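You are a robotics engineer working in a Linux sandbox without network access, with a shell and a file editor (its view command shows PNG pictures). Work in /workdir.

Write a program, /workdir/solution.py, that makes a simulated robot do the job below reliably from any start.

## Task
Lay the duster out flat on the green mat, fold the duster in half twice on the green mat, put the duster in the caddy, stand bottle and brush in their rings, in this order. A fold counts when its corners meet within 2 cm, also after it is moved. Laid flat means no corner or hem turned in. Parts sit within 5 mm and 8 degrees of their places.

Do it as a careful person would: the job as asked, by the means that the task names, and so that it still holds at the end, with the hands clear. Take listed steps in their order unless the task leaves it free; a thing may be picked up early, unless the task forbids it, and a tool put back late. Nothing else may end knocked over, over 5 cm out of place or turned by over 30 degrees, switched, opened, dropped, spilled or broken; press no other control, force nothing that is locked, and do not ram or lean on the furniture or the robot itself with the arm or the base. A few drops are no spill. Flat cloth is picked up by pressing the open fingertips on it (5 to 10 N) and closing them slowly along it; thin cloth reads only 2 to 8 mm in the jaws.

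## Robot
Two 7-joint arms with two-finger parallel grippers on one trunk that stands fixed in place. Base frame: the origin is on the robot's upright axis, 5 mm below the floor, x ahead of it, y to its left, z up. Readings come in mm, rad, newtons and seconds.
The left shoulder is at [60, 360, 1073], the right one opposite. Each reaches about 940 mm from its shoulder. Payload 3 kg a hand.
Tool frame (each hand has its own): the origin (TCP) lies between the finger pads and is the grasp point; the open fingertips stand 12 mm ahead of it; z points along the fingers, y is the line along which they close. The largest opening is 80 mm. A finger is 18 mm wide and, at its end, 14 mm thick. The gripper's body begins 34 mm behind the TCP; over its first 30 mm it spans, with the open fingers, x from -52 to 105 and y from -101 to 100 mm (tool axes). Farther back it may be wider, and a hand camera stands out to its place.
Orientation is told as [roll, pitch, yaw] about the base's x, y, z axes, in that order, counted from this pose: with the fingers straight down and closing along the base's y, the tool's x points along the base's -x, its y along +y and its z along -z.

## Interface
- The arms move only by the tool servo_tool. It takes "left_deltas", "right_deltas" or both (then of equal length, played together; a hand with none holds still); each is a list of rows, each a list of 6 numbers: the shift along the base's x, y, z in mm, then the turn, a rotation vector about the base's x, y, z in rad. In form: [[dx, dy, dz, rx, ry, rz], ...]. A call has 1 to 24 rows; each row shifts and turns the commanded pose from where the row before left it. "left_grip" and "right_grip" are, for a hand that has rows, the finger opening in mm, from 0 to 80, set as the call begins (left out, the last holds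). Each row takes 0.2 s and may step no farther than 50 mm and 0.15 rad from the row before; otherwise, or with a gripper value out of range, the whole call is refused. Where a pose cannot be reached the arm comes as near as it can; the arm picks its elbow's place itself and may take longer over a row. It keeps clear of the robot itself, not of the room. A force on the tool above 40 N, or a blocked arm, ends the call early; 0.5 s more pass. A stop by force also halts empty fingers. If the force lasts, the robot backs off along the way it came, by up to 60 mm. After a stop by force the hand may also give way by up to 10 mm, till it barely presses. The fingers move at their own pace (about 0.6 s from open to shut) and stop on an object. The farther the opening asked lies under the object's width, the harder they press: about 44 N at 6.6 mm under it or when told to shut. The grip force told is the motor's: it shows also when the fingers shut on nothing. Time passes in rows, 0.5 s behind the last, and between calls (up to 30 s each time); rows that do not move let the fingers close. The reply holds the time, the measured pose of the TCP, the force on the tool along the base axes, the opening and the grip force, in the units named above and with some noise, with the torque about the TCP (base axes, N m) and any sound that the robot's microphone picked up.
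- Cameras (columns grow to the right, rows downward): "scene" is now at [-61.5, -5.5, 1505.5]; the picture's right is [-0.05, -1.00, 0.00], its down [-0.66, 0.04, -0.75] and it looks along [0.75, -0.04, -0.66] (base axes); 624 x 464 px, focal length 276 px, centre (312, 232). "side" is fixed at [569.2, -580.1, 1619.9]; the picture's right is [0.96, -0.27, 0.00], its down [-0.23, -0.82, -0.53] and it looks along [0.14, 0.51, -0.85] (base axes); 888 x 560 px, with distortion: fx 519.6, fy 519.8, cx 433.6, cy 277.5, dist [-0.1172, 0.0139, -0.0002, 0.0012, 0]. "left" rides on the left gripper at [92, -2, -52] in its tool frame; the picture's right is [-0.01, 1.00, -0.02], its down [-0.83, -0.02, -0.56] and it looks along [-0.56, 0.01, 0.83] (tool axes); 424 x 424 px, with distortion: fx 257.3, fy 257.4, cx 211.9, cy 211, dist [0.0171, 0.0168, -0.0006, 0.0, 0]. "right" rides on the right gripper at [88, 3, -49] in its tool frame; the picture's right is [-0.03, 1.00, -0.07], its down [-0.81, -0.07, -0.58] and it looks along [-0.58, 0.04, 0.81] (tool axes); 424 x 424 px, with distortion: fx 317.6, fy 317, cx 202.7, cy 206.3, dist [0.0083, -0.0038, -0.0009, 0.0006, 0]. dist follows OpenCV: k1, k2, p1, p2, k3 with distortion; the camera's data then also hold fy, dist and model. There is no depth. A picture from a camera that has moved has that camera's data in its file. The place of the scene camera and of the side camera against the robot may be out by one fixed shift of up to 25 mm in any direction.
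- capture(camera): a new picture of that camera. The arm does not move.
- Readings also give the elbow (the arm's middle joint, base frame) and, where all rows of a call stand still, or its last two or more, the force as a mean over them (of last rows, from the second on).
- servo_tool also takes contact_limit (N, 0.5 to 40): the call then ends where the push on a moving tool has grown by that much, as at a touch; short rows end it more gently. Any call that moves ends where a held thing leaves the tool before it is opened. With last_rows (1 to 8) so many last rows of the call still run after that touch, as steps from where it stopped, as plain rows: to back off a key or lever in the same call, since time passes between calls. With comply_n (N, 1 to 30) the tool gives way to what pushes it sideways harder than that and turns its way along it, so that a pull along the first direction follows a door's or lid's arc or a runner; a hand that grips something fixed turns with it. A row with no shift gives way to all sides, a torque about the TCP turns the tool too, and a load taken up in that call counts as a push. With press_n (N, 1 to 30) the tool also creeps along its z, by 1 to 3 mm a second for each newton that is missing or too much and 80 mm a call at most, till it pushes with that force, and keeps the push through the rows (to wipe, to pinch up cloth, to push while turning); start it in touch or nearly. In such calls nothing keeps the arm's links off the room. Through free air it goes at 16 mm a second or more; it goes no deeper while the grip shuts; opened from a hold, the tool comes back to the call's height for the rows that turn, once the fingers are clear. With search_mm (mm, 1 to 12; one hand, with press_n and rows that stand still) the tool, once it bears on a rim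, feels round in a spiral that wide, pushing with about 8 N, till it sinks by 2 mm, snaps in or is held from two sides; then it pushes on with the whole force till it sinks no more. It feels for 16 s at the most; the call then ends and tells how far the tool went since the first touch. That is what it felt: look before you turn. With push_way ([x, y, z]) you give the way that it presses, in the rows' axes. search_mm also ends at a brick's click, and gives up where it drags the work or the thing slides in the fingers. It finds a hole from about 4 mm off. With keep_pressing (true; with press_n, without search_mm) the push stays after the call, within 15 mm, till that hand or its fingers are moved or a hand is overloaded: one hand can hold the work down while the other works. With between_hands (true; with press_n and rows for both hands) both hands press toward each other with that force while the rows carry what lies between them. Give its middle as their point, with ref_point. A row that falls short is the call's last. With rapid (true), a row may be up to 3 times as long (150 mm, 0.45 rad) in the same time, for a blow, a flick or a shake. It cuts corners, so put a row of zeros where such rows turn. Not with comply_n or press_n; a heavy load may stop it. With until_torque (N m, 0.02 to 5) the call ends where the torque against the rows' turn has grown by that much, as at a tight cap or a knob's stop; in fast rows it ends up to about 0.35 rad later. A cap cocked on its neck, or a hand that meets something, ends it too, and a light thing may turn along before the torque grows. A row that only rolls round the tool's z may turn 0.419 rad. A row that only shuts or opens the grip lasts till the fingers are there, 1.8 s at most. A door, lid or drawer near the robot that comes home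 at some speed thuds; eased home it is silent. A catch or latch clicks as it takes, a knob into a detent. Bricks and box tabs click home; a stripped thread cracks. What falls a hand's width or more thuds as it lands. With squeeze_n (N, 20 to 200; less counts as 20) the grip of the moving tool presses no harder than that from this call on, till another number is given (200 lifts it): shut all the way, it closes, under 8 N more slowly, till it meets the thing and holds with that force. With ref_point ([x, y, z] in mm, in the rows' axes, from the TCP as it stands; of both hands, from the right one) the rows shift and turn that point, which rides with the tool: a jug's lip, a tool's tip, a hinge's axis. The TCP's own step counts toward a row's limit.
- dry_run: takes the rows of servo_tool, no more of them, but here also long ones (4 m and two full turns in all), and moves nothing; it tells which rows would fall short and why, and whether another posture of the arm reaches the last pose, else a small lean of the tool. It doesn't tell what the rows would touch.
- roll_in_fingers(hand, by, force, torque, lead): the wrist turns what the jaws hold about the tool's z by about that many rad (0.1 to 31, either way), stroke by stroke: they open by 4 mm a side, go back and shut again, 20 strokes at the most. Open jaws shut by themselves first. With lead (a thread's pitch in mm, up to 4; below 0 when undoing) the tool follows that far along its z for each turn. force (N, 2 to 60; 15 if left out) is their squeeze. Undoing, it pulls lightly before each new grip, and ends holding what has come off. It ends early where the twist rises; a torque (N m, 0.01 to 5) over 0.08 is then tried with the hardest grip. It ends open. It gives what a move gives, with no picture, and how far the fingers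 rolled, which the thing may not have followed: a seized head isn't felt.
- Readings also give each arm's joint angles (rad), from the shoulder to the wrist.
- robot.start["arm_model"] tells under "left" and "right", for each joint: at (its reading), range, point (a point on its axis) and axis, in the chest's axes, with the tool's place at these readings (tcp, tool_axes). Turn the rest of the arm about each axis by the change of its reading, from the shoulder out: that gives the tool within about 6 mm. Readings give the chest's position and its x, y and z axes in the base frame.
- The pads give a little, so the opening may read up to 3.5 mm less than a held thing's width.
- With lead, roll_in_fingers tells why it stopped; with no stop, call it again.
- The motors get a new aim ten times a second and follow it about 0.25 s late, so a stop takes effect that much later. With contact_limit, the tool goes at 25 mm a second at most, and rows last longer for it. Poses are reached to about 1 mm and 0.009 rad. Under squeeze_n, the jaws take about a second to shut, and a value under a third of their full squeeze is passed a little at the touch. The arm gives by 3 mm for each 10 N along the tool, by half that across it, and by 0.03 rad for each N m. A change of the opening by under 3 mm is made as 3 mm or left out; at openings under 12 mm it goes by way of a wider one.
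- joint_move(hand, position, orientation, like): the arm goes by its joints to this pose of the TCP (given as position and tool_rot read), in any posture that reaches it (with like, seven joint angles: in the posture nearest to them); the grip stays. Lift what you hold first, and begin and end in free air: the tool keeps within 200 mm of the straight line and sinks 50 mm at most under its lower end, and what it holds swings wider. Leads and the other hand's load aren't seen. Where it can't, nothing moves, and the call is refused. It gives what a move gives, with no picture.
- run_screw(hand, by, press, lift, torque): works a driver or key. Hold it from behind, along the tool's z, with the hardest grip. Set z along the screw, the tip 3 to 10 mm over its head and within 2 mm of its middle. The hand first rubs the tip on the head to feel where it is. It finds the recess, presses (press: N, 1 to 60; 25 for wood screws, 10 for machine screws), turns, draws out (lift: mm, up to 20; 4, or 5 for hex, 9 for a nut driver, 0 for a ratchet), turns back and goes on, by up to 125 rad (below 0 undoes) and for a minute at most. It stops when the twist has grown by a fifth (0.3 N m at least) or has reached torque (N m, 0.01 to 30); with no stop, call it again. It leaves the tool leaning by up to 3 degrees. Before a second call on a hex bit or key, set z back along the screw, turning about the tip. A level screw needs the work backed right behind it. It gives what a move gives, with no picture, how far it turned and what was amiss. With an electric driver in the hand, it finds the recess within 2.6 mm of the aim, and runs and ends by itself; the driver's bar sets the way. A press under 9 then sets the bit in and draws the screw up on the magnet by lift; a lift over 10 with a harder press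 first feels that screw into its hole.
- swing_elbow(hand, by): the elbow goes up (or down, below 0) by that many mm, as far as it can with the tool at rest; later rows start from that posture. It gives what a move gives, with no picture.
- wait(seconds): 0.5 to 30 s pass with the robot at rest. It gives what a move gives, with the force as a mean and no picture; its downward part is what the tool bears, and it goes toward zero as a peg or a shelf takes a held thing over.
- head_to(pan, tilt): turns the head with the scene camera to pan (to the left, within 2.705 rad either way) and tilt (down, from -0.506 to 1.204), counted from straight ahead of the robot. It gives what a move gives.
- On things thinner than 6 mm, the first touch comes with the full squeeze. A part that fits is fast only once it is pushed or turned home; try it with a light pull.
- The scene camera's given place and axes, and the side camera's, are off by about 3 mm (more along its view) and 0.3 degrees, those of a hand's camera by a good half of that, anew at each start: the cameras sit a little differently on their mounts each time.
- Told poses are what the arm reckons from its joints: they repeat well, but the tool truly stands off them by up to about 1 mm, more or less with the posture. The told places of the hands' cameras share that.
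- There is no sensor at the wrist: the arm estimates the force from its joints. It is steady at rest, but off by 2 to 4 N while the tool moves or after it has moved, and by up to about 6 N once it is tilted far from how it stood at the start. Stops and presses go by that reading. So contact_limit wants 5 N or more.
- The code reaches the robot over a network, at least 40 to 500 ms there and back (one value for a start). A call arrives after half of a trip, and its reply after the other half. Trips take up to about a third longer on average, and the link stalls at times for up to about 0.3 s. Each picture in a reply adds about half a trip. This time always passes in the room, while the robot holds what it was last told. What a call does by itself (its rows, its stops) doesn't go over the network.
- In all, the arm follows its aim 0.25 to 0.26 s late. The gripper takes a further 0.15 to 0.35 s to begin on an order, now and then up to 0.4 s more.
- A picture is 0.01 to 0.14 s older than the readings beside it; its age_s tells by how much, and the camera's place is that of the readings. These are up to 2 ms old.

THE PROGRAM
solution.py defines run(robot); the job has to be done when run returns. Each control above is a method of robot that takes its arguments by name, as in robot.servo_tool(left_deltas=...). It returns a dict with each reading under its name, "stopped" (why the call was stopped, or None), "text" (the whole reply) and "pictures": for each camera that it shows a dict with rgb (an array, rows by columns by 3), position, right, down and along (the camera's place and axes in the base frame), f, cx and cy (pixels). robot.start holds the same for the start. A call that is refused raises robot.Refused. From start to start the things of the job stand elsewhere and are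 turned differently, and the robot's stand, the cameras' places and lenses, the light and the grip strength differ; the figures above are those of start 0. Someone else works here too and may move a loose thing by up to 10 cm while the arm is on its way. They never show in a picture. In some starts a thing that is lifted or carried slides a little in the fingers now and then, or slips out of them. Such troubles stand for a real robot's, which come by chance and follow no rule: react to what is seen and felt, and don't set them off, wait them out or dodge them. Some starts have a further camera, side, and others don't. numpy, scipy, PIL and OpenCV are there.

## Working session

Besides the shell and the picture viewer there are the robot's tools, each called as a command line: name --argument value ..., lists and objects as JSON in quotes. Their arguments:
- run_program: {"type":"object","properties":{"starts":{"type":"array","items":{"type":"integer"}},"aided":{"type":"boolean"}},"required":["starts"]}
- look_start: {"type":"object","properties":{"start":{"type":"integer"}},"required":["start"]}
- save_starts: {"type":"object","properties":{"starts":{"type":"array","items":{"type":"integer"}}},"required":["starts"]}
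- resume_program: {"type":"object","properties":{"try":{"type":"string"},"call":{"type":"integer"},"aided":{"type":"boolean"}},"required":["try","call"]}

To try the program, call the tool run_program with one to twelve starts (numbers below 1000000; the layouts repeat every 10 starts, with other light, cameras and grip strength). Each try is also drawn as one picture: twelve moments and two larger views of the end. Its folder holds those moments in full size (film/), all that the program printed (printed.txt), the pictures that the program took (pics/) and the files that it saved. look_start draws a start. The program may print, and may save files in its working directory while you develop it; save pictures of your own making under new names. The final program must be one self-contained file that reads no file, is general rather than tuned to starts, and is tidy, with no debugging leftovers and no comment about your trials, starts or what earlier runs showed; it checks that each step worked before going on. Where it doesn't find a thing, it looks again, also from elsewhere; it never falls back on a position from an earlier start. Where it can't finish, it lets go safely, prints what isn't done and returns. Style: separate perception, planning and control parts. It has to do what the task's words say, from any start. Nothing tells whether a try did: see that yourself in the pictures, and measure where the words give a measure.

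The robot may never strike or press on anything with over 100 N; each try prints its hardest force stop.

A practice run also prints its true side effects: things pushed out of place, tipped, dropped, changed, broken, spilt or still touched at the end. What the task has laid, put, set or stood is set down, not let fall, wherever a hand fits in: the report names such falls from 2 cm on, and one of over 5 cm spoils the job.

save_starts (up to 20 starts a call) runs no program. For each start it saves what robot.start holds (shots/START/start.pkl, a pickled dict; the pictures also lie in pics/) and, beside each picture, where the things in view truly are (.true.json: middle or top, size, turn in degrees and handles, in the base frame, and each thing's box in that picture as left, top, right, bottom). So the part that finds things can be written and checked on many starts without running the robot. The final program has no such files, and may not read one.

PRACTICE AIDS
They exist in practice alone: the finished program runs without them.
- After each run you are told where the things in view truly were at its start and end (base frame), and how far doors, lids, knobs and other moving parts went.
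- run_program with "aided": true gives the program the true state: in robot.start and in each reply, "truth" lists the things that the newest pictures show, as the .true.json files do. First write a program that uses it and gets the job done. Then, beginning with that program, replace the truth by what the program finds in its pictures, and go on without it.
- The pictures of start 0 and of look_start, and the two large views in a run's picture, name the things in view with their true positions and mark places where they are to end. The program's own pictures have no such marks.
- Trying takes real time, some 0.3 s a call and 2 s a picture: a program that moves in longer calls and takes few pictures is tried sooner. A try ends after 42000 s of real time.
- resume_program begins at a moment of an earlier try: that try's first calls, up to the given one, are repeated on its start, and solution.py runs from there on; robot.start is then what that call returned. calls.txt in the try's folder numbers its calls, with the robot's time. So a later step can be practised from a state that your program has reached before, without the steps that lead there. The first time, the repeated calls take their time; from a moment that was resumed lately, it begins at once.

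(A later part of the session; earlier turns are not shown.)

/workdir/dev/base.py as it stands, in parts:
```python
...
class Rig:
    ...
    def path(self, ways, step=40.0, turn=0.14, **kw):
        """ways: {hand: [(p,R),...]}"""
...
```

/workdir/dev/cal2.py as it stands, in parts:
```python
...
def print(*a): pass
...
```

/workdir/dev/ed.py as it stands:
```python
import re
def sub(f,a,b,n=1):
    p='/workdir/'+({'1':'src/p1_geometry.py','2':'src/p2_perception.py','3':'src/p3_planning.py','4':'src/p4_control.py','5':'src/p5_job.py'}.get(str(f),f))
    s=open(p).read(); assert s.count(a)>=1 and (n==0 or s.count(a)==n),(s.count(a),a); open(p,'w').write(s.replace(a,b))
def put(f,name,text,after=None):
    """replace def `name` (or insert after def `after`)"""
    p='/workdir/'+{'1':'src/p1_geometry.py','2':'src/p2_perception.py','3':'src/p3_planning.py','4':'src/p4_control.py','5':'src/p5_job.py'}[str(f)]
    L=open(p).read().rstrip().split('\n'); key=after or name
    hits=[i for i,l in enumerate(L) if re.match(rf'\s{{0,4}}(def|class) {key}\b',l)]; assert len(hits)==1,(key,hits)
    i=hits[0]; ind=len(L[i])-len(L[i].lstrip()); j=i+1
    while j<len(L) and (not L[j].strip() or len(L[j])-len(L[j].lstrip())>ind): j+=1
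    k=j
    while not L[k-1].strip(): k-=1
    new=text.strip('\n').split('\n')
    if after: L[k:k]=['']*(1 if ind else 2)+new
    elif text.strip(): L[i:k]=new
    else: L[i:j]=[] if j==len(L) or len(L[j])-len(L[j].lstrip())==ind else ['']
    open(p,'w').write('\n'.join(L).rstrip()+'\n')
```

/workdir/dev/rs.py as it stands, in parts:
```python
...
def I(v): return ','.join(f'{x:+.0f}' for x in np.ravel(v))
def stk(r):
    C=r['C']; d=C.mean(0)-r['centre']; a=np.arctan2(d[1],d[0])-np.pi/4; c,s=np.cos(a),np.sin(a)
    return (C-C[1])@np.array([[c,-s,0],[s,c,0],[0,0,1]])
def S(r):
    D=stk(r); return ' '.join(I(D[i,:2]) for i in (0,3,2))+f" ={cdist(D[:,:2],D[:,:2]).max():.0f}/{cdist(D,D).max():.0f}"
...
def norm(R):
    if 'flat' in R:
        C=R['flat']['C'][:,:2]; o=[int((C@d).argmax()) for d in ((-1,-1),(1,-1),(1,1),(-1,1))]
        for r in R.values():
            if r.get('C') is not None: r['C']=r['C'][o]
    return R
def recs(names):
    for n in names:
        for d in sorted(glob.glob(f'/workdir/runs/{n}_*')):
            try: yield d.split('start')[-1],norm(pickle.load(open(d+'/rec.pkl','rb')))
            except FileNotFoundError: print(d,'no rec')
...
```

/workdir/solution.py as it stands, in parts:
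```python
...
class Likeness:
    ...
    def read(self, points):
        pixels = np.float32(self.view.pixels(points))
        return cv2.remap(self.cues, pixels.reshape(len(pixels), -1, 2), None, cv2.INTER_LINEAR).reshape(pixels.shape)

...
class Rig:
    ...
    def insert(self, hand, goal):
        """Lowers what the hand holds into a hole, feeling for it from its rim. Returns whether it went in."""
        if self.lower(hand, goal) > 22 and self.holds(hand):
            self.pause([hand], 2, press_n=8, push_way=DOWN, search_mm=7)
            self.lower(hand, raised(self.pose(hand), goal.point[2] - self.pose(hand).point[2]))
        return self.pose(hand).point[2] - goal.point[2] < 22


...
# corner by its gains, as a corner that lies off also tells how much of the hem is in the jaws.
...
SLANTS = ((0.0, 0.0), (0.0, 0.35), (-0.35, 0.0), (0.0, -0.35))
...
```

run_program --starts '[190,191,192,193,194,195,196,197,188,199]' --aided true

```text
start 190: the program ran to its end; ended at 577 s after 262 calls; force stops 0; side effects: none; picture: runs/062_start190/film.png
truly, at the start (base frame, mm): duster middle [757.0, -393.0, 763.0], its own corners [[747.0, -414.0, 747.0], [868.0, -434.0, 748.0], [732.0, -291.0, 749.0], [609.0, -460.0, 749.0]], 36% lying open; green mat top [772.0, -140.0, 745.0], turned -85.0 degrees; caddy top [666.0, 158.0, 749.0], turned -84.0 degrees; caddy middle [706.0, 162.0, 765.0], turned -84.0 degrees; shelf cleaner bottle middle [794.0, 369.0, 816.0], turned -98.0 degrees; round shelf brush middle [667.0, 312.0, 793.0], turned -75.0 degrees
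truly, at the end (base frame, mm): duster middle [666.0, 151.0, 764.0], its own corners [[584.0, 75.0, 764.0], [605.0, 69.0, 752.0], [601.0, 73.0, 771.0], [602.0, 72.0, 766.0]], 26% lying open; green mat top [772.0, -140.0, 745.0], turned -85.0 degrees; caddy top [666.0, 158.0, 749.0], turned -84.0 degrees; caddy middle [706.0, 162.0, 765.0], turned -84.0 degrees; shelf cleaner bottle middle [804.0, 220.0, 820.0], turned -109.0 degrees; round shelf brush middle [813.0, 123.0, 797.0], turned -82.0 degrees
truly, parts that move: ceiling light switch turns from -7 (shut) to 7 (open) degrees: 7 at the start, 7 to 7 on the way, 7 at the end

start 191: the program ran to its end; ended at 660 s after 286 calls; force stops 0; side effects: none; picture: runs/062_start191/film.png
truly, at the start (base frame, mm): duster middle [824.0, -272.0, 763.0], its own corners [[815.0, -294.0, 745.0], [937.0, -311.0, 745.0], [765.0, -173.0, 747.0], [689.0, -323.0, 748.0]], 32% lying open; green mat top [754.0, 8.0, 742.0], turned -80.0 degrees; caddy top [721.0, 304.0, 746.0], turned -60.0 degrees; caddy middle [755.0, 324.0, 762.0], turned -60.0 degrees; shelf cleaner bottle middle [732.0, 488.0, 813.0], turned -61.0 degrees; round shelf brush middle [619.0, 444.0, 790.0], turned -88.0 degrees
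truly, at the end (base frame, mm): duster middle [719.0, 307.0, 759.0], its own corners [[688.0, 202.0, 756.0], [695.0, 208.0, 749.0], [697.0, 208.0, 768.0], [694.0, 205.0, 763.0]], 24% lying open; green mat top [754.0, 8.0, 742.0], turned -80.0 degrees; caddy top [721.0, 304.0, 746.0], turned -60.0 degrees; caddy middle [755.0, 324.0, 762.0], turned -60.0 degrees; shelf cleaner bottle middle [820.0, 417.0, 817.0], turned -90.0 degrees; round shelf brush middle [868.0, 332.0, 794.0], turned -84.0 degrees; ceiling light switch middle [768.0, -605.0, 1145.0], turned to 7.0 degrees (shut -7.0, open 7.0)
truly, parts that move: ceiling light switch turns from -7 (shut) to 7 (open) degrees: 7 at the start, 7 to 7 on the way, 7 at the end; shelf light switch turns from -7 (shut) to 7 (open) degrees: 7 at the start, 7 to 7 on the way, 7 at the end

start 192: the program ran to its end; ended at 724 s after 330 calls; force stops 0; side effects: none; picture: runs/062_start192/film.png
truly, at the start (base frame, mm): duster middle [795.0, -375.0, 764.0], its own corners [[777.0, -391.0, 747.0], [872.0, -480.0, 748.0], [825.0, -267.0, 749.0], [646.0, -338.0, 750.0]], 34% lying open; green mat top [766.0, -156.0, 745.0], turned -94.0 degrees; caddy top [714.0, 167.0, 749.0], turned -95.0 degrees; caddy middle [754.0, 163.0, 765.0], turned -95.0 degrees; shelf cleaner bottle middle [860.0, 314.0, 816.0], turned -81.0 degrees; round shelf brush middle [728.0, 339.0, 793.0], turned -88.0 degrees
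truly, at the end (base frame, mm): duster middle [716.0, 160.0, 761.0], its own corners [[632.0, 102.0, 756.0], [636.0, 98.0, 752.0], [640.0, 101.0, 769.0], [632.0, 91.0, 764.0]], 25% lying open; green mat top [766.0, -156.0, 745.0], turned -94.0 degrees; caddy top [714.0, 167.0, 749.0], turned -95.0 degrees; caddy middle [754.0, 163.0, 765.0], turned -95.0 degrees; shelf cleaner bottle middle [860.0, 203.0, 820.0], turned -89.0 degrees; round shelf brush middle [853.0, 102.0, 797.0], turned -108.0 degrees
truly, parts that move: ceiling light switch turns from -7 (shut) to 7 (open) degrees: 7 at the start, 7 to 7 on the way, 7 at the end

start 193: the program ran to its end; ended at 789 s after 309 calls; force stops 0; side effects: none; picture: runs/062_start193/film.png
truly, at the start (base frame, mm): duster middle [597.0, -685.0, 766.0], its own corners [[579.0, -695.0, 751.0], [664.0, -781.0, 749.0], [639.0, -544.0, 752.0], [443.0, -654.0, 751.0]], 34% lying open; green mat top [666.0, -400.0, 747.0], turned -98.0 degrees; caddy top [678.0, -126.0, 751.0], turned -76.0 degrees; caddy middle [716.0, -116.0, 767.0], turned -76.0 degrees; shelf cleaner bottle middle [786.0, 93.0, 818.0], turned -71.0 degrees; round shelf brush middle [681.0, 102.0, 795.0], turned -79.0 degrees
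truly, at the end (base frame, mm): duster middle [682.0, -121.0, 765.0], its own corners [[620.0, -205.0, 759.0], [628.0, -205.0, 754.0], [632.0, -210.0, 772.0], [627.0, -211.0, 767.0]], 24% lying open; green mat top [666.0, -400.0, 747.0], turned -98.0 degrees; caddy top [678.0, -126.0, 751.0], turned -76.0 degrees; caddy middle [716.0, -116.0, 767.0], turned -76.0 degrees; shelf cleaner bottle middle [804.0, -42.0, 822.0], turned -79.0 degrees; round shelf brush middle [827.0, -140.0, 799.0], turned 142.0 degrees
truly, parts that move: ceiling light switch turns from -7 (shut) to 7 (open) degrees: 7 at the start, 7 to 7 on the way, 7 at the end; shelf light switch turns from -7 (shut) to 7 (open) degrees: 7 at the start, 7 to 7 on the way, 7 at the end

start 194: the program ran to its end; ended at 614 s after 266 calls; force stops 0; side effects: none; picture: runs/062_start194/film.png
truly, at the start (base frame, mm): duster middle [687.0, -403.0, 756.0], its own corners [[671.0, -418.0, 742.0], [751.0, -511.0, 742.0], [724.0, -240.0, 744.0], [542.0, -360.0, 743.0]], 42% lying open; green mat top [748.0, -194.0, 739.0], turned -96.0 degrees; caddy top [718.0, 86.0, 743.0], turned -72.0 degrees; caddy middle [756.0, 99.0, 759.0], turned -72.0 degrees; shelf cleaner bottle middle [854.0, 301.0, 810.0], turned -112.0 degrees; round shelf brush middle [746.0, 310.0, 787.0], turned -135.0 degrees
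truly, at the end (base frame, mm): duster middle [720.0, 84.0, 756.0], its own corners [[662.0, -8.0, 752.0], [676.0, -1.0, 746.0], [668.0, -5.0, 763.0], [667.0, -13.0, 758.0]], 25% lying open; green mat top [748.0, -194.0, 739.0], turned -96.0 degrees; caddy top [718.0, 86.0, 743.0], turned -72.0 degrees; caddy middle [756.0, 98.0, 759.0], turned -72.0 degrees; shelf cleaner bottle middle [837.0, 177.0, 814.0], turned -121.0 degrees; round shelf brush middle [868.0, 81.0, 791.0], turned -121.0 degrees; shelf light switch middle [558.0, -782.0, 1142.0], turned to 7.0 degrees (shut -7.0, open 7.0); ceiling light switch middle [584.0, -785.0, 1142.0], turned to 7.0 degrees (shut -7.0, open 7.0)
truly, parts that move: shelf light switch turns from -7 (shut) to 7 (open) degrees: 7 at the start, 7 to 7 on the way, 7 at the end; ceiling light switch turns from -7 (shut) to 7 (open) degrees: 7 at the start, 7 to 7 on the way, 7 at the end

start 195: the program ran to its end; ended at 550 s after 252 calls; force stops 0; side effects: none; picture: runs/062_start195/film.png
truly, at the start (base frame, mm): duster middle [831.0, -393.0, 756.0], its own corners [[811.0, -406.0, 739.0], [896.0, -488.0, 739.0], [844.0, -273.0, 741.0], [685.0, -360.0, 741.0]], 33% lying open; green mat top [770.0, -208.0, 736.0], turned -89.0 degrees; caddy top [757.0, 81.0, 740.0], turned -79.0 degrees; caddy middle [796.0, 88.0, 756.0], turned -79.0 degrees; shelf cleaner bottle middle [813.0, 277.0, 807.0], turned -110.0 degrees; round shelf brush middle [689.0, 265.0, 784.0], turned -75.0 degrees
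truly, at the end (base frame, mm): duster middle [755.0, 84.0, 754.0], its own corners [[688.0, 1.0, 749.0], [696.0, 4.0, 743.0], [696.0, -2.0, 761.0], [692.0, -5.0, 756.0]], 25% lying open; green mat top [770.0, -208.0, 736.0], turned -89.0 degrees; caddy top [757.0, 81.0, 740.0], turned -79.0 degrees; caddy middle [796.0, 88.0, 756.0], turned -79.0 degrees; shelf cleaner bottle middle [887.0, 157.0, 811.0], turned -117.0 degrees; round shelf brush middle [906.0, 58.0, 788.0], turned -74.0 degrees
truly, parts that move: ceiling light switch turns from -7 (shut) to 7 (open) degrees: 7 at the start, 7 to 7 on the way, 7 at the end; shelf light switch turns from -7 (shut) to 7 (open) degrees: 7 at the start, 7 to 7 on the way, 7 at the end

start 196: the program ran to its end; ended at 652 s after 279 calls; force stops 0; side effects: none; picture: runs/062_start196/film.png
truly, at the start (base frame, mm): duster middle [766.0, -407.0, 751.0], its own corners [[746.0, -419.0, 734.0], [843.0, -494.0, 734.0], [769.0, -278.0, 735.0], [604.0, -402.0, 736.0]], 34% lying open; green mat top [775.0, -153.0, 731.0], turned -90.0 degrees; caddy top [710.0, 172.0, 735.0], turned -90.0 degrees; caddy middle [750.0, 172.0, 751.0], turned -90.0 degrees; shelf cleaner bottle middle [845.0, 346.0, 802.0], turned -115.0 degrees; round shelf brush middle [703.0, 339.0, 779.0], turned -67.0 degrees
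truly, at the end (base frame, mm): duster middle [711.0, 171.0, 749.0], its own corners [[630.0, 102.0, 744.0], [639.0, 102.0, 738.0], [631.0, 99.0, 756.0], [626.0, 98.0, 751.0]], 26% lying open; green mat top [775.0, -153.0, 731.0], turned -90.0 degrees; caddy top [710.0, 172.0, 735.0], turned -90.0 degrees; caddy middle [750.0, 172.0, 751.0], turned -90.0 degrees; shelf cleaner bottle middle [853.0, 220.0, 806.0], turned -124.0 degrees; round shelf brush middle [854.0, 119.0, 783.0], turned -85.0 degrees; shelf light switch middle [650.0, -759.0, 1134.0], turned to 7.0 degrees (shut -7.0, open 7.0)
truly, parts that move: shelf light switch turns from -7 (shut) to 7 (open) degrees: 7 at the start, 7 to 7 on the way, 7 at the end; ceiling light switch turns from -7 (shut) to 7 (open) degrees: 7 at the start, 7 to 7 on the way, 7 at the end

start 197: the program ran to its end; ended at 598 s after 251 calls; force stops 0; side effects: none; picture: runs/062_start197/film.png
truly, at the start (base frame, mm): duster middle [817.0, -388.0, 759.0], its own corners [[807.0, -412.0, 742.0], [927.0, -447.0, 742.0], [790.0, -278.0, 744.0], [664.0, -430.0, 744.0]], 35% lying open; green mat top [762.0, -110.0, 740.0], turned -84.0 degrees; caddy top [655.0, 175.0, 743.0], turned -81.0 degrees; caddy middle [694.0, 181.0, 759.0], turned -81.0 degrees; shelf cleaner bottle middle [783.0, 353.0, 810.0], turned -99.0 degrees; round shelf brush middle [633.0, 378.0, 787.0], turned -112.0 degrees
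truly, at the end (base frame, mm): duster middle [655.0, 176.0, 756.0], its own corners [[586.0, 92.0, 751.0], [597.0, 98.0, 746.0], [593.0, 90.0, 764.0], [590.0, 87.0, 759.0]], 26% lying open; green mat top [762.0, -110.0, 740.0], turned -84.0 degrees; caddy top [655.0, 175.0, 743.0], turned -81.0 degrees; caddy middle [694.0, 181.0, 759.0], turned -81.0 degrees; shelf cleaner bottle middle [788.0, 247.0, 814.0], turned -107.0 degrees; round shelf brush middle [803.0, 147.0, 791.0], turned -124.0 degrees

start 188: the program ran to its end; ended at 608 s after 255 calls; force stops 0; side effects: none; picture: runs/062_start188/film.png
truly, at the start (base frame, mm): duster middle [813.0, -329.0, 762.0], its own corners [[803.0, -354.0, 745.0], [920.0, -368.0, 745.0], [783.0, -219.0, 746.0], [662.0, -387.0, 747.0]], 35% lying open; green mat top [752.0, -72.0, 742.0], turned -85.0 degrees; caddy top [723.0, 235.0, 746.0], turned -83.0 degrees; caddy middle [763.0, 240.0, 762.0], turned -83.0 degrees; shelf cleaner bottle middle [771.0, 434.0, 813.0], turned -61.0 degrees; round shelf brush middle [642.0, 387.0, 790.0], turned -78.0 degrees
truly, at the end (base frame, mm): duster middle [718.0, 239.0, 760.0], its own corners [[645.0, 159.0, 757.0], [650.0, 161.0, 749.0], [657.0, 155.0, 769.0], [650.0, 156.0, 764.0]], 25% lying open; green mat top [752.0, -72.0, 742.0], turned -85.0 degrees; caddy top [723.0, 235.0, 746.0], turned -83.0 degrees; caddy middle [763.0, 240.0, 762.0], turned -83.0 degrees; shelf cleaner bottle middle [859.0, 303.0, 817.0], turned -71.0 degrees; round shelf brush middle [871.0, 205.0, 794.0], turned -94.0 degrees; shelf light switch middle [682.0, -686.0, 1145.0], turned to 7.0 degrees (shut -7.0, open 7.0); ceiling light switch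 middle [709.0, -684.0, 1145.0], turned to 7.0 degrees (shut -7.0, open 7.0)
truly, parts that move: shelf light switch turns from -7 (shut) to 7 (open) degrees: 7 at the start, 7 to 7 on the way, 7 at the end; ceiling light switch turns from -7 (shut) to 7 (open) degrees: 7 at the start, 7 to 7 on the way, 7 at the end

start 199: the program ran to its end; ended at 531 s after 259 calls; force stops 0; side effects: none; picture: runs/062_start199/film.png
truly, at the start (base frame, mm): duster middle [689.0, -484.0, 767.0], its own corners [[679.0, -502.0, 752.0], [801.0, -534.0, 752.0], [644.0, -389.0, 752.0], [542.0, -527.0, 754.0]], 34% lying open; green mat top [719.0, -251.0, 749.0], turned -100.0 degrees; caddy top [740.0, 66.0, 753.0], turned -107.0 degrees; caddy middle [778.0, 54.0, 769.0], turned -107.0 degrees; shelf cleaner bottle middle [866.0, 224.0, 820.0], turned -104.0 degrees; round shelf brush middle [769.0, 231.0, 797.0], turned -86.0 degrees
truly, at the end (base frame, mm): duster middle [742.0, 70.0, 766.0], its own corners [[647.0, 27.0, 762.0], [647.0, 24.0, 756.0], [656.0, 24.0, 774.0], [652.0, 25.0, 769.0]], 24% lying open; green mat top [719.0, -251.0, 749.0], turned -100.0 degrees; caddy top [740.0, 66.0, 753.0], turned -107.0 degrees; caddy middle [778.0, 54.0, 769.0], turned -107.0 degrees; shelf cleaner bottle middle [891.0, 72.0, 824.0], turned -115.0 degrees; round shelf brush middle [861.0, -24.0, 801.0], turned -99.0 degrees; shelf light switch middle [492.0, -825.0, 1152.0], turned to 7.0 degrees (shut -7.0, open 7.0)
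truly, parts that move: shelf light switch turns from -7 (shut) to 7 (open) degrees: 7 at the start, 7 to 7 on the way, 7 at the end; ceiling light switch turns from -7 (shut) to 7 (open) degrees: 7 at the start, 7 to 7 on the way, 7 at the end
```

```bash
cd /workdir && cp tmp/final_059.py solution.py; cat > dev/pat.py <<'EOF'
import sys; sys.path.insert(0,'/workdir/dev')
from rs import *
T=[]
for s,r in recs(sys.argv[1:]):
    if 'unpatted' not in r: print(s,'-'); continue
    print(s,'fold',S(r['fold2']),'| laid',S(r['unpatted']),I(stk(r['unpatted'])[2,2]),'| pat',S(r['bay']),I(stk(r['bay'])[2,2]),'off',I(r['bay']['off'])); T.append([stk(r[k])[[0,3,2]].ravel() for k in ('unpatted','bay')])
print(np.mean(T,0)); print(np.std(T,0))
EOF
python dev/pat.py 062; grep "SETBACK\|FAILURE\|STOP\|Error\|posture" runs/062*/log.txt | cut -c10-150; grep -c "\] tug" runs/062*/log.txt | cut -c15- | tr '\n' ' '
```

```text
188 fold +7,+7 +7,+9 +2,+10 =12/21 | laid +6,+2 +1,+6 -7,+6 =13/23 +21 | pat +5,+2 +0,+5 -6,+7 =13/22 +20 off -4,+5
190 fold +15,-1 +2,+7 +4,+2 =16/20 | laid +18,-8 +2,-4 +1,-5 =20/25 +21 | pat +21,-8 +3,-3 +4,-4 =22/25 +19 off -1,-7
191 fold +11,+7 +8,+10 +8,+8 =13/21 | laid +10,+1 +2,-0 -1,-0 =11/19 +19 | pat +9,+2 +2,+2 -2,+1 =11/19 +19 off -0,+4
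192 fold +6,+2 +7,+13 +5,+3 =14/19 | laid +5,-4 +3,+6 -4,-5 =13/19 +18 | pat +4,-3 +3,+7 -4,-4 =13/18 +17 off +3,-7
193 fold +10,+2 +9,+9 +11,+7 =13/22 | laid +8,-2 +2,+6 -3,+5 =13/19 +18 | pat +8,-2 +2,+6 -3,+6 =13/19 +18 off +5,+4
194 fold +8,+7 +8,+16 +9,+7 =18/22 | laid +16,+4 +11,+9 +8,+2 =16/20 +18 | pat +15,+3 +12,+9 +9,+2 =16/19 +17 off +1,-3
195 fold +6,+6 +8,+11 +6,+9 =14/21 | laid +9,+2 +6,+7 +1,+5 =9/21 +20 | pat +8,+2 +5,+8 +1,+6 =10/19 +18 off -1,+3
196 fold +7,+7 +15,+13 +12,+9 =20/23 | laid +9,-0 +12,+3 +7,+2 =12/19 +18 | pat +9,+0 +13,+5 +8,+3 =14/20 +18 off -0,-1
197 fold +12,+8 +13,+13 +10,+10 =18/22 | laid +12,+4 +9,+10 +4,+7 =14/20 +18 | pat +12,+4 +8,+10 +5,+7 =13/20 +18 off +0,+1
199 fold +5,+6 +5,+9 +2,+7 =10/20 | laid +1,-3 -4,-4 -7,-5 =8/21 +19 | pat +1,-3 -4,-3 -9,-3 =9/20 +18 off +1,+4
[[ 9.4 -0.4  7.2  4.4  4.  14.2 -0.2  1.2 19. ]
 [ 9.2 -0.3  6.5  4.5  4.6 13.2  0.3  2.1 18.2]]
[[4.8 3.8 2.6 4.8 4.8 1.3 4.9 4.3 1.2]
 [5.3 3.4 2.1 5.  4.4 0.9 5.6 4.2 0.9]]
start188/log.txt:[ 724/408.5] posture left [-0.5  0.8  0.9  1.9 -0.8  0.9  0.9] [ 0.7  0.6 -0.4  1.9  0.3  0.7  0.2] [ 0.6 -0.8 -0.8] False
start190/log.txt:[ 743/410.7] posture left [-0.4  0.7  0.9  2.  -0.8  0.8  1.1] [ 0.9  0.5 -0.4  2.   0.3  0.7  0.4] [-1.7 -0.6 -0.6] False
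start191/log.txt:[ 808/487.4] posture left [-0.6  0.8  0.9  1.8 -0.8  0.9  0.9] [ 0.5  0.6 -0.4  1.8  0.3  0.8  0.2] [-0.6 -0.4 -0.6] False
start192/log.txt:[ 966/526.2] posture left [-0.4  0.9  1.   1.8 -0.9  0.9  0.9] [ 0.8  0.6 -0.4  1.9  0.3  0.7  0.2] [-1.5 -0.5  0.2] False
start193/log.txt:[1009/617.7]   STOP servo_tool stopped in row 4 (right hand): the held thing left the tool; the commanded pose is now the me
start193/log.txt:[1009/617.7] SETBACK a move was cut short (stopped in row 4 (right hand): the held thing le
start196/log.txt:[ 788/473.4] posture left [-0.3  0.8  0.8  1.9 -0.8  0.8  0.9] [ 0.8  0.6 -0.4  1.9  0.3  0.7  0.2] [-0.3  1.3 -0.3] False
start197/log.txt:[ 720/396.8] posture left [-0.4  0.7  0.9  2.  -0.8  0.8  1. ] [ 0.8  0.5 -0.4  2.   0.3  0.7  0.4] [ 0.4  0.3 -1.6] False
188/log.txt:6 190/log.txt:5 191/log.txt:7 192/log.txt:12 193/log.txt:6 194/log.txt:6 195/log.txt:5 196/log.txt:7 197/log.txt:4 199/log.txt:5 
```

```bash
cd /workdir && python dev/dec.py 062 | head -35; grep -n "hems\|corner\|scooped\|release\|TRUE" runs/062_start190/log.txt | sed -n 7,20p | cut -c1-220
```

```text
188 r z28 d1.9 s-0.2 held +11,+28 err +6 miss +1,+8 drag +4,+0 t-x +23 gap +8,-6,+17
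188 l z28 d1.7 s+0.0 held +13,+27 err +1 miss -6,+0 drag +0,+0 t-x +27 gap -2,-6,+10
190 r z30 d1.9 s-0.2 held +11,+29 err +6 miss -3,+7 drag +6,+0 t-x +17 gap -3,-14,+25
190 l z28 d1.5 s+0.0 held +12,+18 err +6 miss +1,-4 drag +2,-1 t-x +30 gap +6,-13,+12
191 r z29 d1.9 s-0.2 held +11,+28 err +4 miss +1,+6 drag +3,+0 t-x +25 gap +9,-12,+7
191 l z28 d1.9 s+0.0 held +9,+24 err -0 miss +2,-4 drag +1,+0 t-x +20 gap -2,-6,+8
192 r z28 d1.9 s-0.2 held +8,+24 err +4 miss +2,+4 drag +3,+1 t-x +21 gap +2,-5,+5
192 l z28 d1.5 s-0.0 held +9,+22 err +8 miss +5,+0 drag +2,+0 t-x +30 gap +9,-7,+11
193 r z28 d1.9 s+0.2 held +6,+31 err +7 miss +2,-3 drag +5,+0 t-x +19 gap +2,-10,+7
193 l z36 d1.3 s-0.2 held +5,+22 err +3 miss -0,-4 drag +0,-1 t-x +34 gap -1,-10,+6
194 r z29 d1.9 s-0.2 held +9,+25 err +7 miss +4,+10 drag +5,+0 t-x +22 gap +7,-7,+15
194 l z28 d1.5 s+0.0 held +9,+27 err +7 miss +6,+1 drag +3,+0 t-x +31 gap +6,-4,+11
195 r z29 d1.9 s+0.4 held +10,+27 err +5 miss +3,+4 drag +4,+0 t-x +21 gap +6,-5,+14
195 l z37 d1.3 s+0.0 held +8,+26 err +5 miss +1,+2 drag +0,+0 t-x +34 gap +2,-10,+8
196 r z28 d1.9 s-0.2 held +17,+23 err +7 miss -3,+2 drag +3,+0 t-x +22 gap +6,-5,+20
196 l z28 d1.5 s-0.0 held +12,+25 err +5 miss -2,-2 drag -0,+0 t-x +30 gap +3,-8,+10
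197 r z28 d1.9 s-0.2 held +16,+25 err +7 miss +1,+9 drag +3,+0 t-x +24 gap +10,-11,+13
197 l z27 d1.7 s-0.0 held +12,+25 err +5 miss -2,+1 drag -0,+0 t-x +27 gap +4,-6,+10
199 r z27 d1.9 s-0.2 held +10,+25 err +6 miss -0,-6 drag +3,-0 t-x +24 gap +7,-6,+7
199 l z36 d1.3 s+0.0 held +6,+24 err +4 miss +2,-9 drag +0,+0 t-x +34 gap +1,-6,+8
mean +10,+25,+5,+1,+1,+2,-0,+26,+4,-8,+11
sd [3.  2.9 2.  2.9 5.1 1.9 0.4 5.  3.8 2.8 4.9]
188 z42 d1.9 s-0.2 held +19,+55 err -4,-6 miss -6,-6 drag +1,+1 t-x +23,+61 | +7,+7 +7,+9 +2,+10 =12/21
190 z41 d1.9 s-0.2 held +19,+47 err -6,+0 miss -10,-1 drag +3,+2 t-x +23,+56 | +15,-1 +2,+7 +4,+2 =16/20
191 z42 d1.7 s-0.2 held +12,+50 err -4,-5 miss -5,-14 drag +1,+0 t-x +25,+56 | +11,+7 +8,+10 +8,+8 =13/21
192 z43 d1.9 s-0.2 held +12,+52 err -3,-3 miss -7,-14 drag +1,+0 t-x +21,+55 | +6,+2 +7,+13 +5,+3 =14/19
193 z42 d1.9 s-0.2 held +8,+48 err -3,-1 miss -1,-6 drag +1,+0 t-x +21,+55 | +10,+2 +9,+9 +11,+7 =13/22
194 z41 d1.9 s-0.2 held +15,+52 err -1,-2 miss -2,-4 drag +1,+1 t-x +22,+59 | +8,+7 +8,+16 +9,+7 =18/22
195 z42 d1.9 s-0.2 held +17,+52 err -1,-1 miss -6,-4 drag +2,+0 t-x +24,+57 | +6,+6 +8,+11 +6,+9 =14/21
196 z42 d1.9 s-0.2 held +22,+49 err -2,-1 miss -12,-2 drag +1,+1 t-x +33,+59 | +7,+7 +15,+13 +12,+9 =20/23
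197 z43 d1.9 s-0.2 held +18,+47 err -5,-3 miss -12,-6 drag +2,+0 t-x +32,+58 | +12,+8 +13,+13 +10,+10 =18/22
199 z41 d1.9 s-0.2 held +11,+48 err -2,-1 miss -1,+4 drag +2,+0 t-x +17,+59 | +5,+6 +5,+9 +2,+7 =10/20
mean +15,+50,-3,-2,-6,-5,+2,+1,+24,+57,+9,+5,+8,+11,+7,+7
sd [4.2 2.5 1.5 1.9 3.7 5.  0.6 0.6 4.8 1.9 3.  2.9 3.7 2.5 3.5 2.6]
188 edge +1,+2,+0,+2,-1,+4 stow -2,-8,-7,-7,-7,-7 | bay +5,+2 +0,+5 -6,+7 =13/22 off -4,+5 -0.02
27:[ 213/187.3]   TRUE v8 [[-170, -196, 3], [137, -191, 3], [148, 120, 8], [-155, 114, 5]] open 0.96 top 16
30:[ 242/209.4]   TRUE v9 [[-229, -186, -10], [74, -186, 3], [85, 127, 8], [-226, 122, -2]] open 0.97 top 15
31:[ 242/209.4] hems [-17.9 -24. ] [4.5 5.5]
32:[ 259/225.3] scooped [(2.7, array([-201.1, -153.7,   37.8]), array([-10.,  -0.,  -2.])), (3.0, array([-200.8,   95.7,   38.3]), array([10., -0., -0.]))]
33:[ 259/225.3]   TRUE peek [[-216, -180, 40], [74, -186, 3], [85, 127, 8], [-207, 114, 49]] open 0.94 top 49
34:[ 294/233.4] corner right [ -12.5 -189. ] [ -15.4 -182. ]
35:[ 296/233.4] corner left [-12.5 130. ] [-11.4 125.5]
36:[ 314/237.3] release [[-1.0, -6.0], [1.0, -6.0]] [(2.7, array([-1.6, -7.4,  1.5])), (3.0, array([ 2.3, -5.4,  0.5]))]
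37:[ 314/237.3]   TRUE peek [[-35, -196, 41], [-16, -183, 3], [-16, 127, 9], [-37, 113, 41]] open 0.49 top 41 01:45/23 23:41/26
38:[ 333/249.9]   TRUE v12 [[-19, -195, 28], [-16, -181, 3], [-17, 127, 8], [-11, 115, 20]] open 0.5 top 33 01:29/14 23:18/14
42:[ 345/264.3]   TRUE v13 [[-19, -195, 28], [-16, -181, 3], [-17, 127, 8], [-11, 115, 20]] open 0.5 top 33 01:29/14 23:18/14
45:[ 383/283.3]   TRUE v14 [[73, 39, 29], [61, 41, 3], [-245, 33, -17], [-237, 40, 11]] open 0.49 top 29 01:29/12 23:30/10
48:[ 404/296.1] scooped [(5.1, array([-201.5,  -16.6,   37.5]), array([-10.,   0.,  -2.]))]
49:[ 404/296.1]   TRUE peek [[73, 39, 29], [61, 41, 3], [-222, 26, 50], [-205, 35, 55]] open 0.46 top 55 01:29/12 23:20/19
```

```bash
cd /workdir && cat > tmp/opt.py <<'EOF'
import sys; sys.path.insert(0,'/workdir/dev')
from rs import *
from scipy.optimize import minimize
# laps: sheet y, right x, left x, strip x, strip y
L={'057':(-6,-.5,-.5,7.5,3.6),'062':(-6.5,3,-.5,11.5,7.5)}
E=np.array([[-1,0,.5,0,-.5,0],[0,1,0,0,0,0],[0,0,0,.6,0,-.4],[0,0,1,0,1,0],[0,0,0,1,0,1]],float); E=np.c_[E,E]
T=[];M=[]
for run,l in L.items():
    U=[np.r_[stk(r['fold2'])[[0,3,2],:2].ravel(),stk(r.get('unpatted',r['bay']))[[0,3,2],:2].ravel()]-np.array(l)@E for s,r in recs([run]) if 'bay' in r]
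    M+=[r['miss2']['misses'][0] for s,r in recs([run]) if 'bay' in r]
    print(run,np.mean(U,0)); T+=U
T=np.array(T); M=np.array(M); print(T.std(0))
print('resid gain',np.polyfit(M[:,0],T[:,[2,4,8,10]].mean(1),1),np.polyfit(M[:,1],T[:,[3,5,9,11]].mean(1),1))
rng=np.random.default_rng(0); Z=rng.multivariate_normal(T.mean(0),np.cov(T.T)*1.1,20000); H=rng.normal(18.4,1.7,20000)
def gaps(l):
    X=(Z+l@E).reshape(-1,2,3,2); X=np.concatenate([X,np.zeros((len(X),2,1,2))],2)
    return np.linalg.norm(X[:,:,:,None]-X[:,:,None],axis=-1).max((2,3)),np.hypot(np.linalg.norm(X[:,1,2],axis=-1),H)
def cost(l):
    g,d=gaps(l); s=lambda x:1/(1+np.exp(-(x-20)*2)); return .6*s(g[:,0]).mean()+s(g[:,1]).mean()+.15*s(d).mean()
r=minimize(cost,L['062']); 
for l in (r.x,L['057'],(-6.5,3,-.5,10,4.5),L['062']): g,d=gaps(np.array(l)); print(np.round(l,1),((g>20).mean(0)*100),(d>20).mean())
EOF
python tmp/opt.py
```

```text
057 [  0.7   0.2   4.2   1.   -7.    0.9  -0.   -5.5  -0.1  -5.4 -14.8  -5.7]
062 [  2.2   2.1  -0.1   3.7  -7.8  -0.5   2.9  -3.4  -3.8  -3.2 -15.   -6.5]
[3.  3.4 4.6 3.6 3.7 3.2 4.5 3.7 5.3 5.3 4.7 4.3]
resid gain [-0.5 -8.8] [-0.1 -2.5]
[-5.5  2.5 -3.4  9.8  4.1] [2.5 2.8] 0.43625
[-6.  -0.5 -0.5  7.5  3.6] [1.2 6.4] 0.51395
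[-6.5  3.  -0.5 10.   4.5] [3.3 3.2] 0.4307
[-6.5  3.  -0.5 11.5  7.5] [11.2  3.8] 0.4173
```

```bash
cd /workdir && rm -rf tmp/src_062 && cp -r src tmp/src_062 && cp tmp/src_059/p*.py src/ && cat > tmp/e.py <<'EOF'
exec(open('dev/ed.py').read())
sub(5,'{"left": (-0.5, -6.5), "right": (3.0, -6.5)}','{"left": (-2.5, -5.5), "right": (2.0, -5.5)}')
sub(5,"STRIP_GAINS = (10.0, 4.5), np.array([1.7, 0.62])","STRIP_GAINS = (11.5, 4.2), np.array([2.0, 0.65])")
EOF
python tmp/e.py; python dev/build.py final; awk 'length>120' solution.py; diff solution.py tmp/final_059.py; cp solution.py tmp/final_063.py; grep -n "open(\|log(\"\|#D\|truth\|pickle\|print(" solution.py; grep -n "#" solution.py | grep -v -- "-----"
```

```text
1820 lines
1293,1294c1293,1294
< SHEET_LAPS, SHEET_GAINS = {"left": (-2.5, -5.5), "right": (2.0, -5.5)}, np.array([1.55, 0.75])
< STRIP_LAP, STRIP_GAINS = (11.5, 4.2), np.array([2.0, 0.65])
---
> SHEET_LAPS, SHEET_GAINS = {"left": (-0.5, -6.5), "right": (3.0, -6.5)}, np.array([1.55, 0.75])
> STRIP_LAP, STRIP_GAINS = (10.0, 4.5), np.array([1.7, 0.62])
1815:        print(f"Not done, as {failure}: {', '.join(name for name, _, _ in tasks)}.")
48:# A round part: its profile as (height, radius), the spans of height that have its colour (the top first) or are
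49:# finely streaked, the height of its head, the other heights at which it can be gripped, and how the hand may roll.
70:# Geometry
175:# Perception
620:# Planning
637:# Paths as (x, z) or (x, z, dip of the jaws), x counted from the table's edge, the far hem or the bay's middle.
644:# Cloth of one, two and four layers, with its half sizes, and how it is taken: it overhangs the table, the jaws come
645:# in at the height under, read at least thickness when shut, follow the path and open to release.
1142:# Control
1285:# The job
1291:# A hem is laid aside by its lap, as the layers shift against each other in the bends that follow. It follows the far
1292:# corner by its gains, as a corner that lies off also tells how much of the hem is in the jaws.
1310:    # Getting about
1372:    # Survey
1474:    # The duster
1716:    # Bottle and brush
```

run_program --starts '[220,221,222,223,224,225,226,227,228,229]'

```text
start 220: the program ran to its end; ended at 525 s after 235 calls; force stops 0; side effects: none; picture: runs/063_start220/film.png
truly, at the start (base frame, mm): duster middle [757.0, -393.0, 763.0], its own corners [[747.0, -414.0, 747.0], [868.0, -434.0, 748.0], [732.0, -291.0, 749.0], [609.0, -460.0, 749.0]], 36% lying open; green mat top [772.0, -140.0, 745.0], turned -85.0 degrees; caddy top [666.0, 158.0, 749.0], turned -84.0 degrees; caddy middle [706.0, 162.0, 765.0], turned -84.0 degrees; shelf cleaner bottle middle [794.0, 369.0, 816.0], turned -98.0 degrees; round shelf brush middle [667.0, 312.0, 793.0], turned -75.0 degrees
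truly, at the end (base frame, mm): duster middle [666.0, 158.0, 763.0], its own corners [[590.0, 78.0, 761.0], [598.0, 72.0, 752.0], [602.0, 82.0, 771.0], [596.0, 84.0, 767.0]], 25% lying open; green mat top [772.0, -140.0, 745.0], turned -85.0 degrees; caddy top [666.0, 158.0, 749.0], turned -84.0 degrees; caddy middle [706.0, 162.0, 765.0], turned -84.0 degrees; shelf cleaner bottle middle [803.0, 221.0, 820.0], turned -109.0 degrees; round shelf brush middle [814.0, 121.0, 797.0], turned -82.0 degrees

start 221: the program ran to its end; ended at 649 s after 268 calls; force stops 0; side effects: none; picture: runs/063_start221/film.png
truly, at the start (base frame, mm): duster middle [824.0, -272.0, 763.0], its own corners [[815.0, -294.0, 745.0], [937.0, -311.0, 745.0], [765.0, -173.0, 747.0], [689.0, -323.0, 748.0]], 32% lying open; green mat top [754.0, 8.0, 742.0], turned -80.0 degrees; caddy top [721.0, 304.0, 746.0], turned -60.0 degrees; caddy middle [756.0, 324.0, 762.0], turned -60.0 degrees; shelf cleaner bottle middle [732.0, 487.0, 813.0], turned -61.0 degrees; round shelf brush middle [619.0, 444.0, 790.0], turned -88.0 degrees
truly, at the end (base frame, mm): duster middle [716.0, 303.0, 760.0], its own corners [[685.0, 200.0, 756.0], [686.0, 205.0, 749.0], [694.0, 205.0, 768.0], [684.0, 202.0, 764.0]], 24% lying open; green mat top [754.0, 8.0, 742.0], turned -80.0 degrees; caddy top [721.0, 304.0, 746.0], turned -60.0 degrees; caddy middle [756.0, 324.0, 762.0], turned -60.0 degrees; shelf cleaner bottle middle [819.0, 417.0, 817.0], turned -90.0 degrees; round shelf brush middle [868.0, 331.0, 794.0], turned -84.0 degrees
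truly, parts that move: ceiling light switch turns from -7 (shut) to 7 (open) degrees: 7 at the start, 7 to 7 on the way, 7 at the end; shelf light switch turns from -7 (shut) to 7 (open) degrees: 7 at the start, 7 to 7 on the way, 7 at the end

start 222: the program ran to its end; ended at 747 s after 338 calls; force stops 0; side effects: none; picture: runs/063_start222/film.png
truly, at the start (base frame, mm): duster middle [795.0, -375.0, 764.0], its own corners [[777.0, -391.0, 747.0], [872.0, -480.0, 748.0], [825.0, -267.0, 749.0], [646.0, -338.0, 750.0]], 34% lying open; green mat top [766.0, -156.0, 745.0], turned -94.0 degrees; caddy top [714.0, 167.0, 749.0], turned -95.0 degrees; caddy middle [754.0, 163.0, 765.0], turned -95.0 degrees; shelf cleaner bottle middle [860.0, 314.0, 816.0], turned -81.0 degrees; round shelf brush middle [728.0, 339.0, 793.0], turned -88.0 degrees
truly, at the end (base frame, mm): duster middle [716.0, 168.0, 761.0], its own corners [[636.0, 100.0, 757.0], [638.0, 101.0, 752.0], [645.0, 99.0, 768.0], [625.0, 104.0, 764.0]], 26% lying open; green mat top [766.0, -156.0, 745.0], turned -94.0 degrees; caddy top [714.0, 167.0, 749.0], turned -95.0 degrees; caddy middle [754.0, 163.0, 765.0], turned -95.0 degrees; shelf cleaner bottle middle [860.0, 204.0, 820.0], turned -88.0 degrees; round shelf brush middle [851.0, 103.0, 797.0], turned 80.0 degrees; shelf light switch middle [598.0, -751.0, 1148.0], turned to 7.0 degrees (shut -7.0, open 7.0); ceiling light switch middle [625.0, -753.0, 1148.0], turned to 7.0 degrees (shut -7.0, open 7.0)
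truly, parts that move: shelf light switch turns from -7 (shut) to 7 (open) degrees: 7 at the start, 7 to 7 on the way, 7 at the end; ceiling light switch turns from -7 (shut) to 7 (open) degrees: 7 at the start, 7 to 7 on the way, 7 at the end

start 223: the program ran to its end; ended at 691 s after 302 calls; force stops 0; side effects: none; picture: runs/063_start223/film.png
truly, at the start (base frame, mm): duster middle [597.0, -685.0, 766.0], its own corners [[579.0, -695.0, 751.0], [664.0, -781.0, 749.0], [639.0, -544.0, 752.0], [443.0, -654.0, 751.0]], 34% lying open; green mat top [666.0, -400.0, 747.0], turned -98.0 degrees; caddy top [678.0, -126.0, 751.0], turned -76.0 degrees; caddy middle [716.0, -116.0, 767.0], turned -76.0 degrees; shelf cleaner bottle middle [786.0, 93.0, 818.0], turned -71.0 degrees; round shelf brush middle [681.0, 102.0, 795.0], turned -79.0 degrees
truly, at the end (base frame, mm): duster middle [677.0, -122.0, 764.0], its own corners [[618.0, -203.0, 759.0], [619.0, -204.0, 753.0], [619.0, -207.0, 770.0], [608.0, -205.0, 765.0]], 24% lying open; green mat top [666.0, -400.0, 747.0], turned -98.0 degrees; caddy top [678.0, -126.0, 751.0], turned -76.0 degrees; caddy middle [716.0, -116.0, 767.0], turned -76.0 degrees; shelf cleaner bottle middle [803.0, -42.0, 822.0], turned -79.0 degrees; round shelf brush middle [828.0, -140.0, 799.0], turned -110.0 degrees
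truly, parts that move: ceiling light switch turns from -7 (shut) to 7 (open) degrees: 7 at the start, 7 to 7 on the way, 7 at the end; shelf light switch turns from -7 (shut) to 7 (open) degrees: 7 at the start, 7 to 7 on the way, 7 at the end

start 224: the program ran to its end; ended at 526 s after 255 calls; force stops 0; side effects: none; picture: runs/063_start224/film.png
truly, at the start (base frame, mm): duster middle [687.0, -403.0, 756.0], its own corners [[671.0, -418.0, 742.0], [751.0, -511.0, 742.0], [724.0, -240.0, 744.0], [542.0, -360.0, 743.0]], 42% lying open; green mat top [748.0, -194.0, 739.0], turned -96.0 degrees; caddy top [718.0, 86.0, 743.0], turned -72.0 degrees; caddy middle [756.0, 99.0, 759.0], turned -72.0 degrees; shelf cleaner bottle middle [854.0, 301.0, 810.0], turned -112.0 degrees; round shelf brush middle [746.0, 310.0, 787.0], turned -135.0 degrees
truly, at the end (base frame, mm): duster middle [716.0, 90.0, 756.0], its own corners [[662.0, -1.0, 755.0], [667.0, -3.0, 746.0], [672.0, -3.0, 764.0], [660.0, -1.0, 761.0]], 26% lying open; green mat top [748.0, -194.0, 739.0], turned -96.0 degrees; caddy top [718.0, 86.0, 743.0], turned -72.0 degrees; caddy middle [756.0, 99.0, 759.0], turned -72.0 degrees; shelf cleaner bottle middle [838.0, 178.0, 814.0], turned -121.0 degrees; round shelf brush middle [867.0, 82.0, 791.0], turned -121.0 degrees; shelf light switch middle [558.0, -782.0, 1142.0], turned to 7.0 degrees (shut -7.0, open 7.0); ceiling light switch middle [584.0, -785.0, 1142.0], turned to 7.0 degrees (shut -7.0, open 7.0)
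truly, parts that move: shelf light switch turns from -7 (shut) to 7 (open) degrees: 7 at the start, 7 to 7 on the way, 7 at the end; ceiling light switch turns from -7 (shut) to 7 (open) degrees: 7 at the start, 7 to 7 on the way, 7 at the end

start 225: the program ran to its end; ended at 784 s after 343 calls; force stops 0; side effects: none; picture: runs/063_start225/film.png
truly, at the start (base frame, mm): duster middle [831.0, -393.0, 756.0], its own corners [[811.0, -406.0, 739.0], [896.0, -488.0, 739.0], [844.0, -273.0, 741.0], [685.0, -360.0, 741.0]], 33% lying open; green mat top [770.0, -208.0, 736.0], turned -89.0 degrees; caddy top [757.0, 81.0, 740.0], turned -79.0 degrees; caddy middle [796.0, 88.0, 756.0], turned -79.0 degrees; shelf cleaner bottle middle [813.0, 277.0, 807.0], turned -110.0 degrees; round shelf brush middle [689.0, 265.0, 784.0], turned -75.0 degrees
truly, at the end (base frame, mm): duster middle [760.0, 84.0, 754.0], its own corners [[700.0, 6.0, 749.0], [701.0, 4.0, 743.0], [704.0, -1.0, 759.0], [692.0, -4.0, 756.0]], 26% lying open; green mat top [770.0, -208.0, 736.0], turned -89.0 degrees; caddy top [757.0, 81.0, 740.0], turned -79.0 degrees; caddy middle [796.0, 88.0, 756.0], turned -79.0 degrees; shelf cleaner bottle middle [887.0, 155.0, 811.0], turned -118.0 degrees; round shelf brush middle [905.0, 58.0, 788.0], turned -74.0 degrees

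start 226: the program ran to its end; ended at 651 s after 300 calls; force stops 0; side effects: none; picture: runs/063_start226/film.png
truly, at the start (base frame, mm): duster middle [766.0, -407.0, 751.0], its own corners [[746.0, -419.0, 734.0], [843.0, -494.0, 734.0], [769.0, -278.0, 735.0], [605.0, -402.0, 736.0]], 34% lying open; green mat top [775.0, -153.0, 731.0], turned -90.0 degrees; caddy top [710.0, 172.0, 735.0], turned -90.0 degrees; caddy middle [750.0, 172.0, 751.0], turned -90.0 degrees; shelf cleaner bottle middle [845.0, 347.0, 802.0], turned -115.0 degrees; round shelf brush middle [703.0, 339.0, 779.0], turned -67.0 degrees
truly, at the end (base frame, mm): duster middle [713.0, 179.0, 750.0], its own corners [[612.0, 125.0, 739.0], [648.0, 107.0, 745.0], [648.0, 111.0, 738.0], [633.0, 108.0, 759.0]], 25% lying open; green mat top [775.0, -153.0, 731.0], turned -90.0 degrees; caddy top [710.0, 172.0, 735.0], turned -90.0 degrees; caddy middle [750.0, 172.0, 751.0], turned -90.0 degrees; shelf cleaner bottle middle [853.0, 221.0, 806.0], turned -124.0 degrees; round shelf brush middle [852.0, 119.0, 783.0], turned -87.0 degrees

start 227: the program ran to its end; ended at 709 s after 306 calls; force stops 0; side effects: none; picture: runs/063_start227/film.png
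truly, at the start (base frame, mm): duster middle [817.0, -388.0, 759.0], its own corners [[807.0, -412.0, 742.0], [927.0, -447.0, 742.0], [790.0, -278.0, 744.0], [664.0, -430.0, 744.0]], 35% lying open; green mat top [762.0, -110.0, 740.0], turned -84.0 degrees; caddy top [655.0, 175.0, 743.0], turned -81.0 degrees; caddy middle [694.0, 181.0, 759.0], turned -81.0 degrees; shelf cleaner bottle middle [783.0, 353.0, 810.0], turned -99.0 degrees; round shelf brush middle [634.0, 378.0, 787.0], turned -112.0 degrees
truly, at the end (base frame, mm): duster middle [652.0, 174.0, 757.0], its own corners [[585.0, 92.0, 753.0], [586.0, 89.0, 746.0], [604.0, 95.0, 765.0], [595.0, 94.0, 760.0]], 23% lying open; green mat top [762.0, -110.0, 740.0], turned -84.0 degrees; caddy top [655.0, 175.0, 743.0], turned -81.0 degrees; caddy middle [694.0, 181.0, 759.0], turned -81.0 degrees; shelf cleaner bottle middle [788.0, 247.0, 814.0], turned -106.0 degrees; round shelf brush middle [803.0, 147.0, 791.0], turned 114.0 degrees

start 228: the program ran to its end; ended at 514 s after 243 calls; force stops 0; side effects: none; picture: runs/063_start228/film.png
truly, at the start (base frame, mm): duster middle [813.0, -329.0, 762.0], its own corners [[803.0, -354.0, 745.0], [920.0, -368.0, 745.0], [783.0, -219.0, 746.0], [662.0, -387.0, 747.0]], 35% lying open; green mat top [752.0, -72.0, 742.0], turned -85.0 degrees; caddy top [723.0, 235.0, 746.0], turned -83.0 degrees; caddy middle [763.0, 240.0, 762.0], turned -83.0 degrees; shelf cleaner bottle middle [771.0, 434.0, 813.0], turned -61.0 degrees; round shelf brush middle [642.0, 387.0, 790.0], turned -78.0 degrees
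truly, at the end (base frame, mm): duster middle [720.0, 234.0, 760.0], its own corners [[664.0, 141.0, 754.0], [664.0, 153.0, 749.0], [665.0, 153.0, 767.0], [650.0, 147.0, 761.0]], 25% lying open; green mat top [752.0, -72.0, 742.0], turned -85.0 degrees; caddy top [723.0, 235.0, 746.0], turned -83.0 degrees; caddy middle [763.0, 240.0, 762.0], turned -83.0 degrees; shelf cleaner bottle middle [859.0, 301.0, 817.0], turned -71.0 degrees; round shelf brush middle [873.0, 202.0, 794.0], turned -97.0 degrees; shelf light switch middle [682.0, -686.0, 1145.0], turned to 7.0 degrees (shut -7.0, open 7.0); ceiling light switch middle [709.0, -684.0, 1145.0], turned to 7.0 degrees (shut -7.0, open 7.0)
truly, parts that move: shelf light switch turns from -7 (shut) to 7 (open) degrees: 7 at the start, 7 to 7 on the way, 7 at the end; ceiling light switch turns from -7 (shut) to 7 (open) degrees: 7 at the start, 7 to 7 on the way, 7 at the end

start 229: the program ran to its end; ended at 552 s after 249 calls; force stops 0; side effects: none; picture: runs/063_start229/film.png
truly, at the start (base frame, mm): duster middle [689.0, -484.0, 767.0], its own corners [[679.0, -503.0, 752.0], [801.0, -534.0, 752.0], [644.0, -389.0, 752.0], [541.0, -527.0, 754.0]], 34% lying open; green mat top [719.0, -251.0, 749.0], turned -100.0 degrees; caddy top [740.0, 66.0, 753.0], turned -107.0 degrees; caddy middle [778.0, 54.0, 769.0], turned -107.0 degrees; shelf cleaner bottle middle [866.0, 223.0, 820.0], turned -104.0 degrees; round shelf brush middle [769.0, 231.0, 797.0], turned -86.0 degrees
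truly, at the end (base frame, mm): duster middle [744.0, 70.0, 766.0], its own corners [[645.0, 27.0, 762.0], [650.0, 23.0, 756.0], [655.0, 22.0, 775.0], [649.0, 19.0, 771.0]], 25% lying open; green mat top [719.0, -251.0, 749.0], turned -100.0 degrees; caddy top [740.0, 66.0, 753.0], turned -107.0 degrees; caddy middle [778.0, 54.0, 769.0], turned -107.0 degrees; shelf cleaner bottle middle [891.0, 71.0, 824.0], turned -113.0 degrees; round shelf brush middle [861.0, -26.0, 801.0], turned -98.0 degrees
truly, parts that move: shelf light switch turns from -7 (shut) to 7 (open) degrees: 7 at the start, 7 to 7 on the way, 7 at the end; ceiling light switch turns from -7 (shut) to 7 (open) degrees: 7 at the start, 7 to 7 on the way, 7 at the end
```

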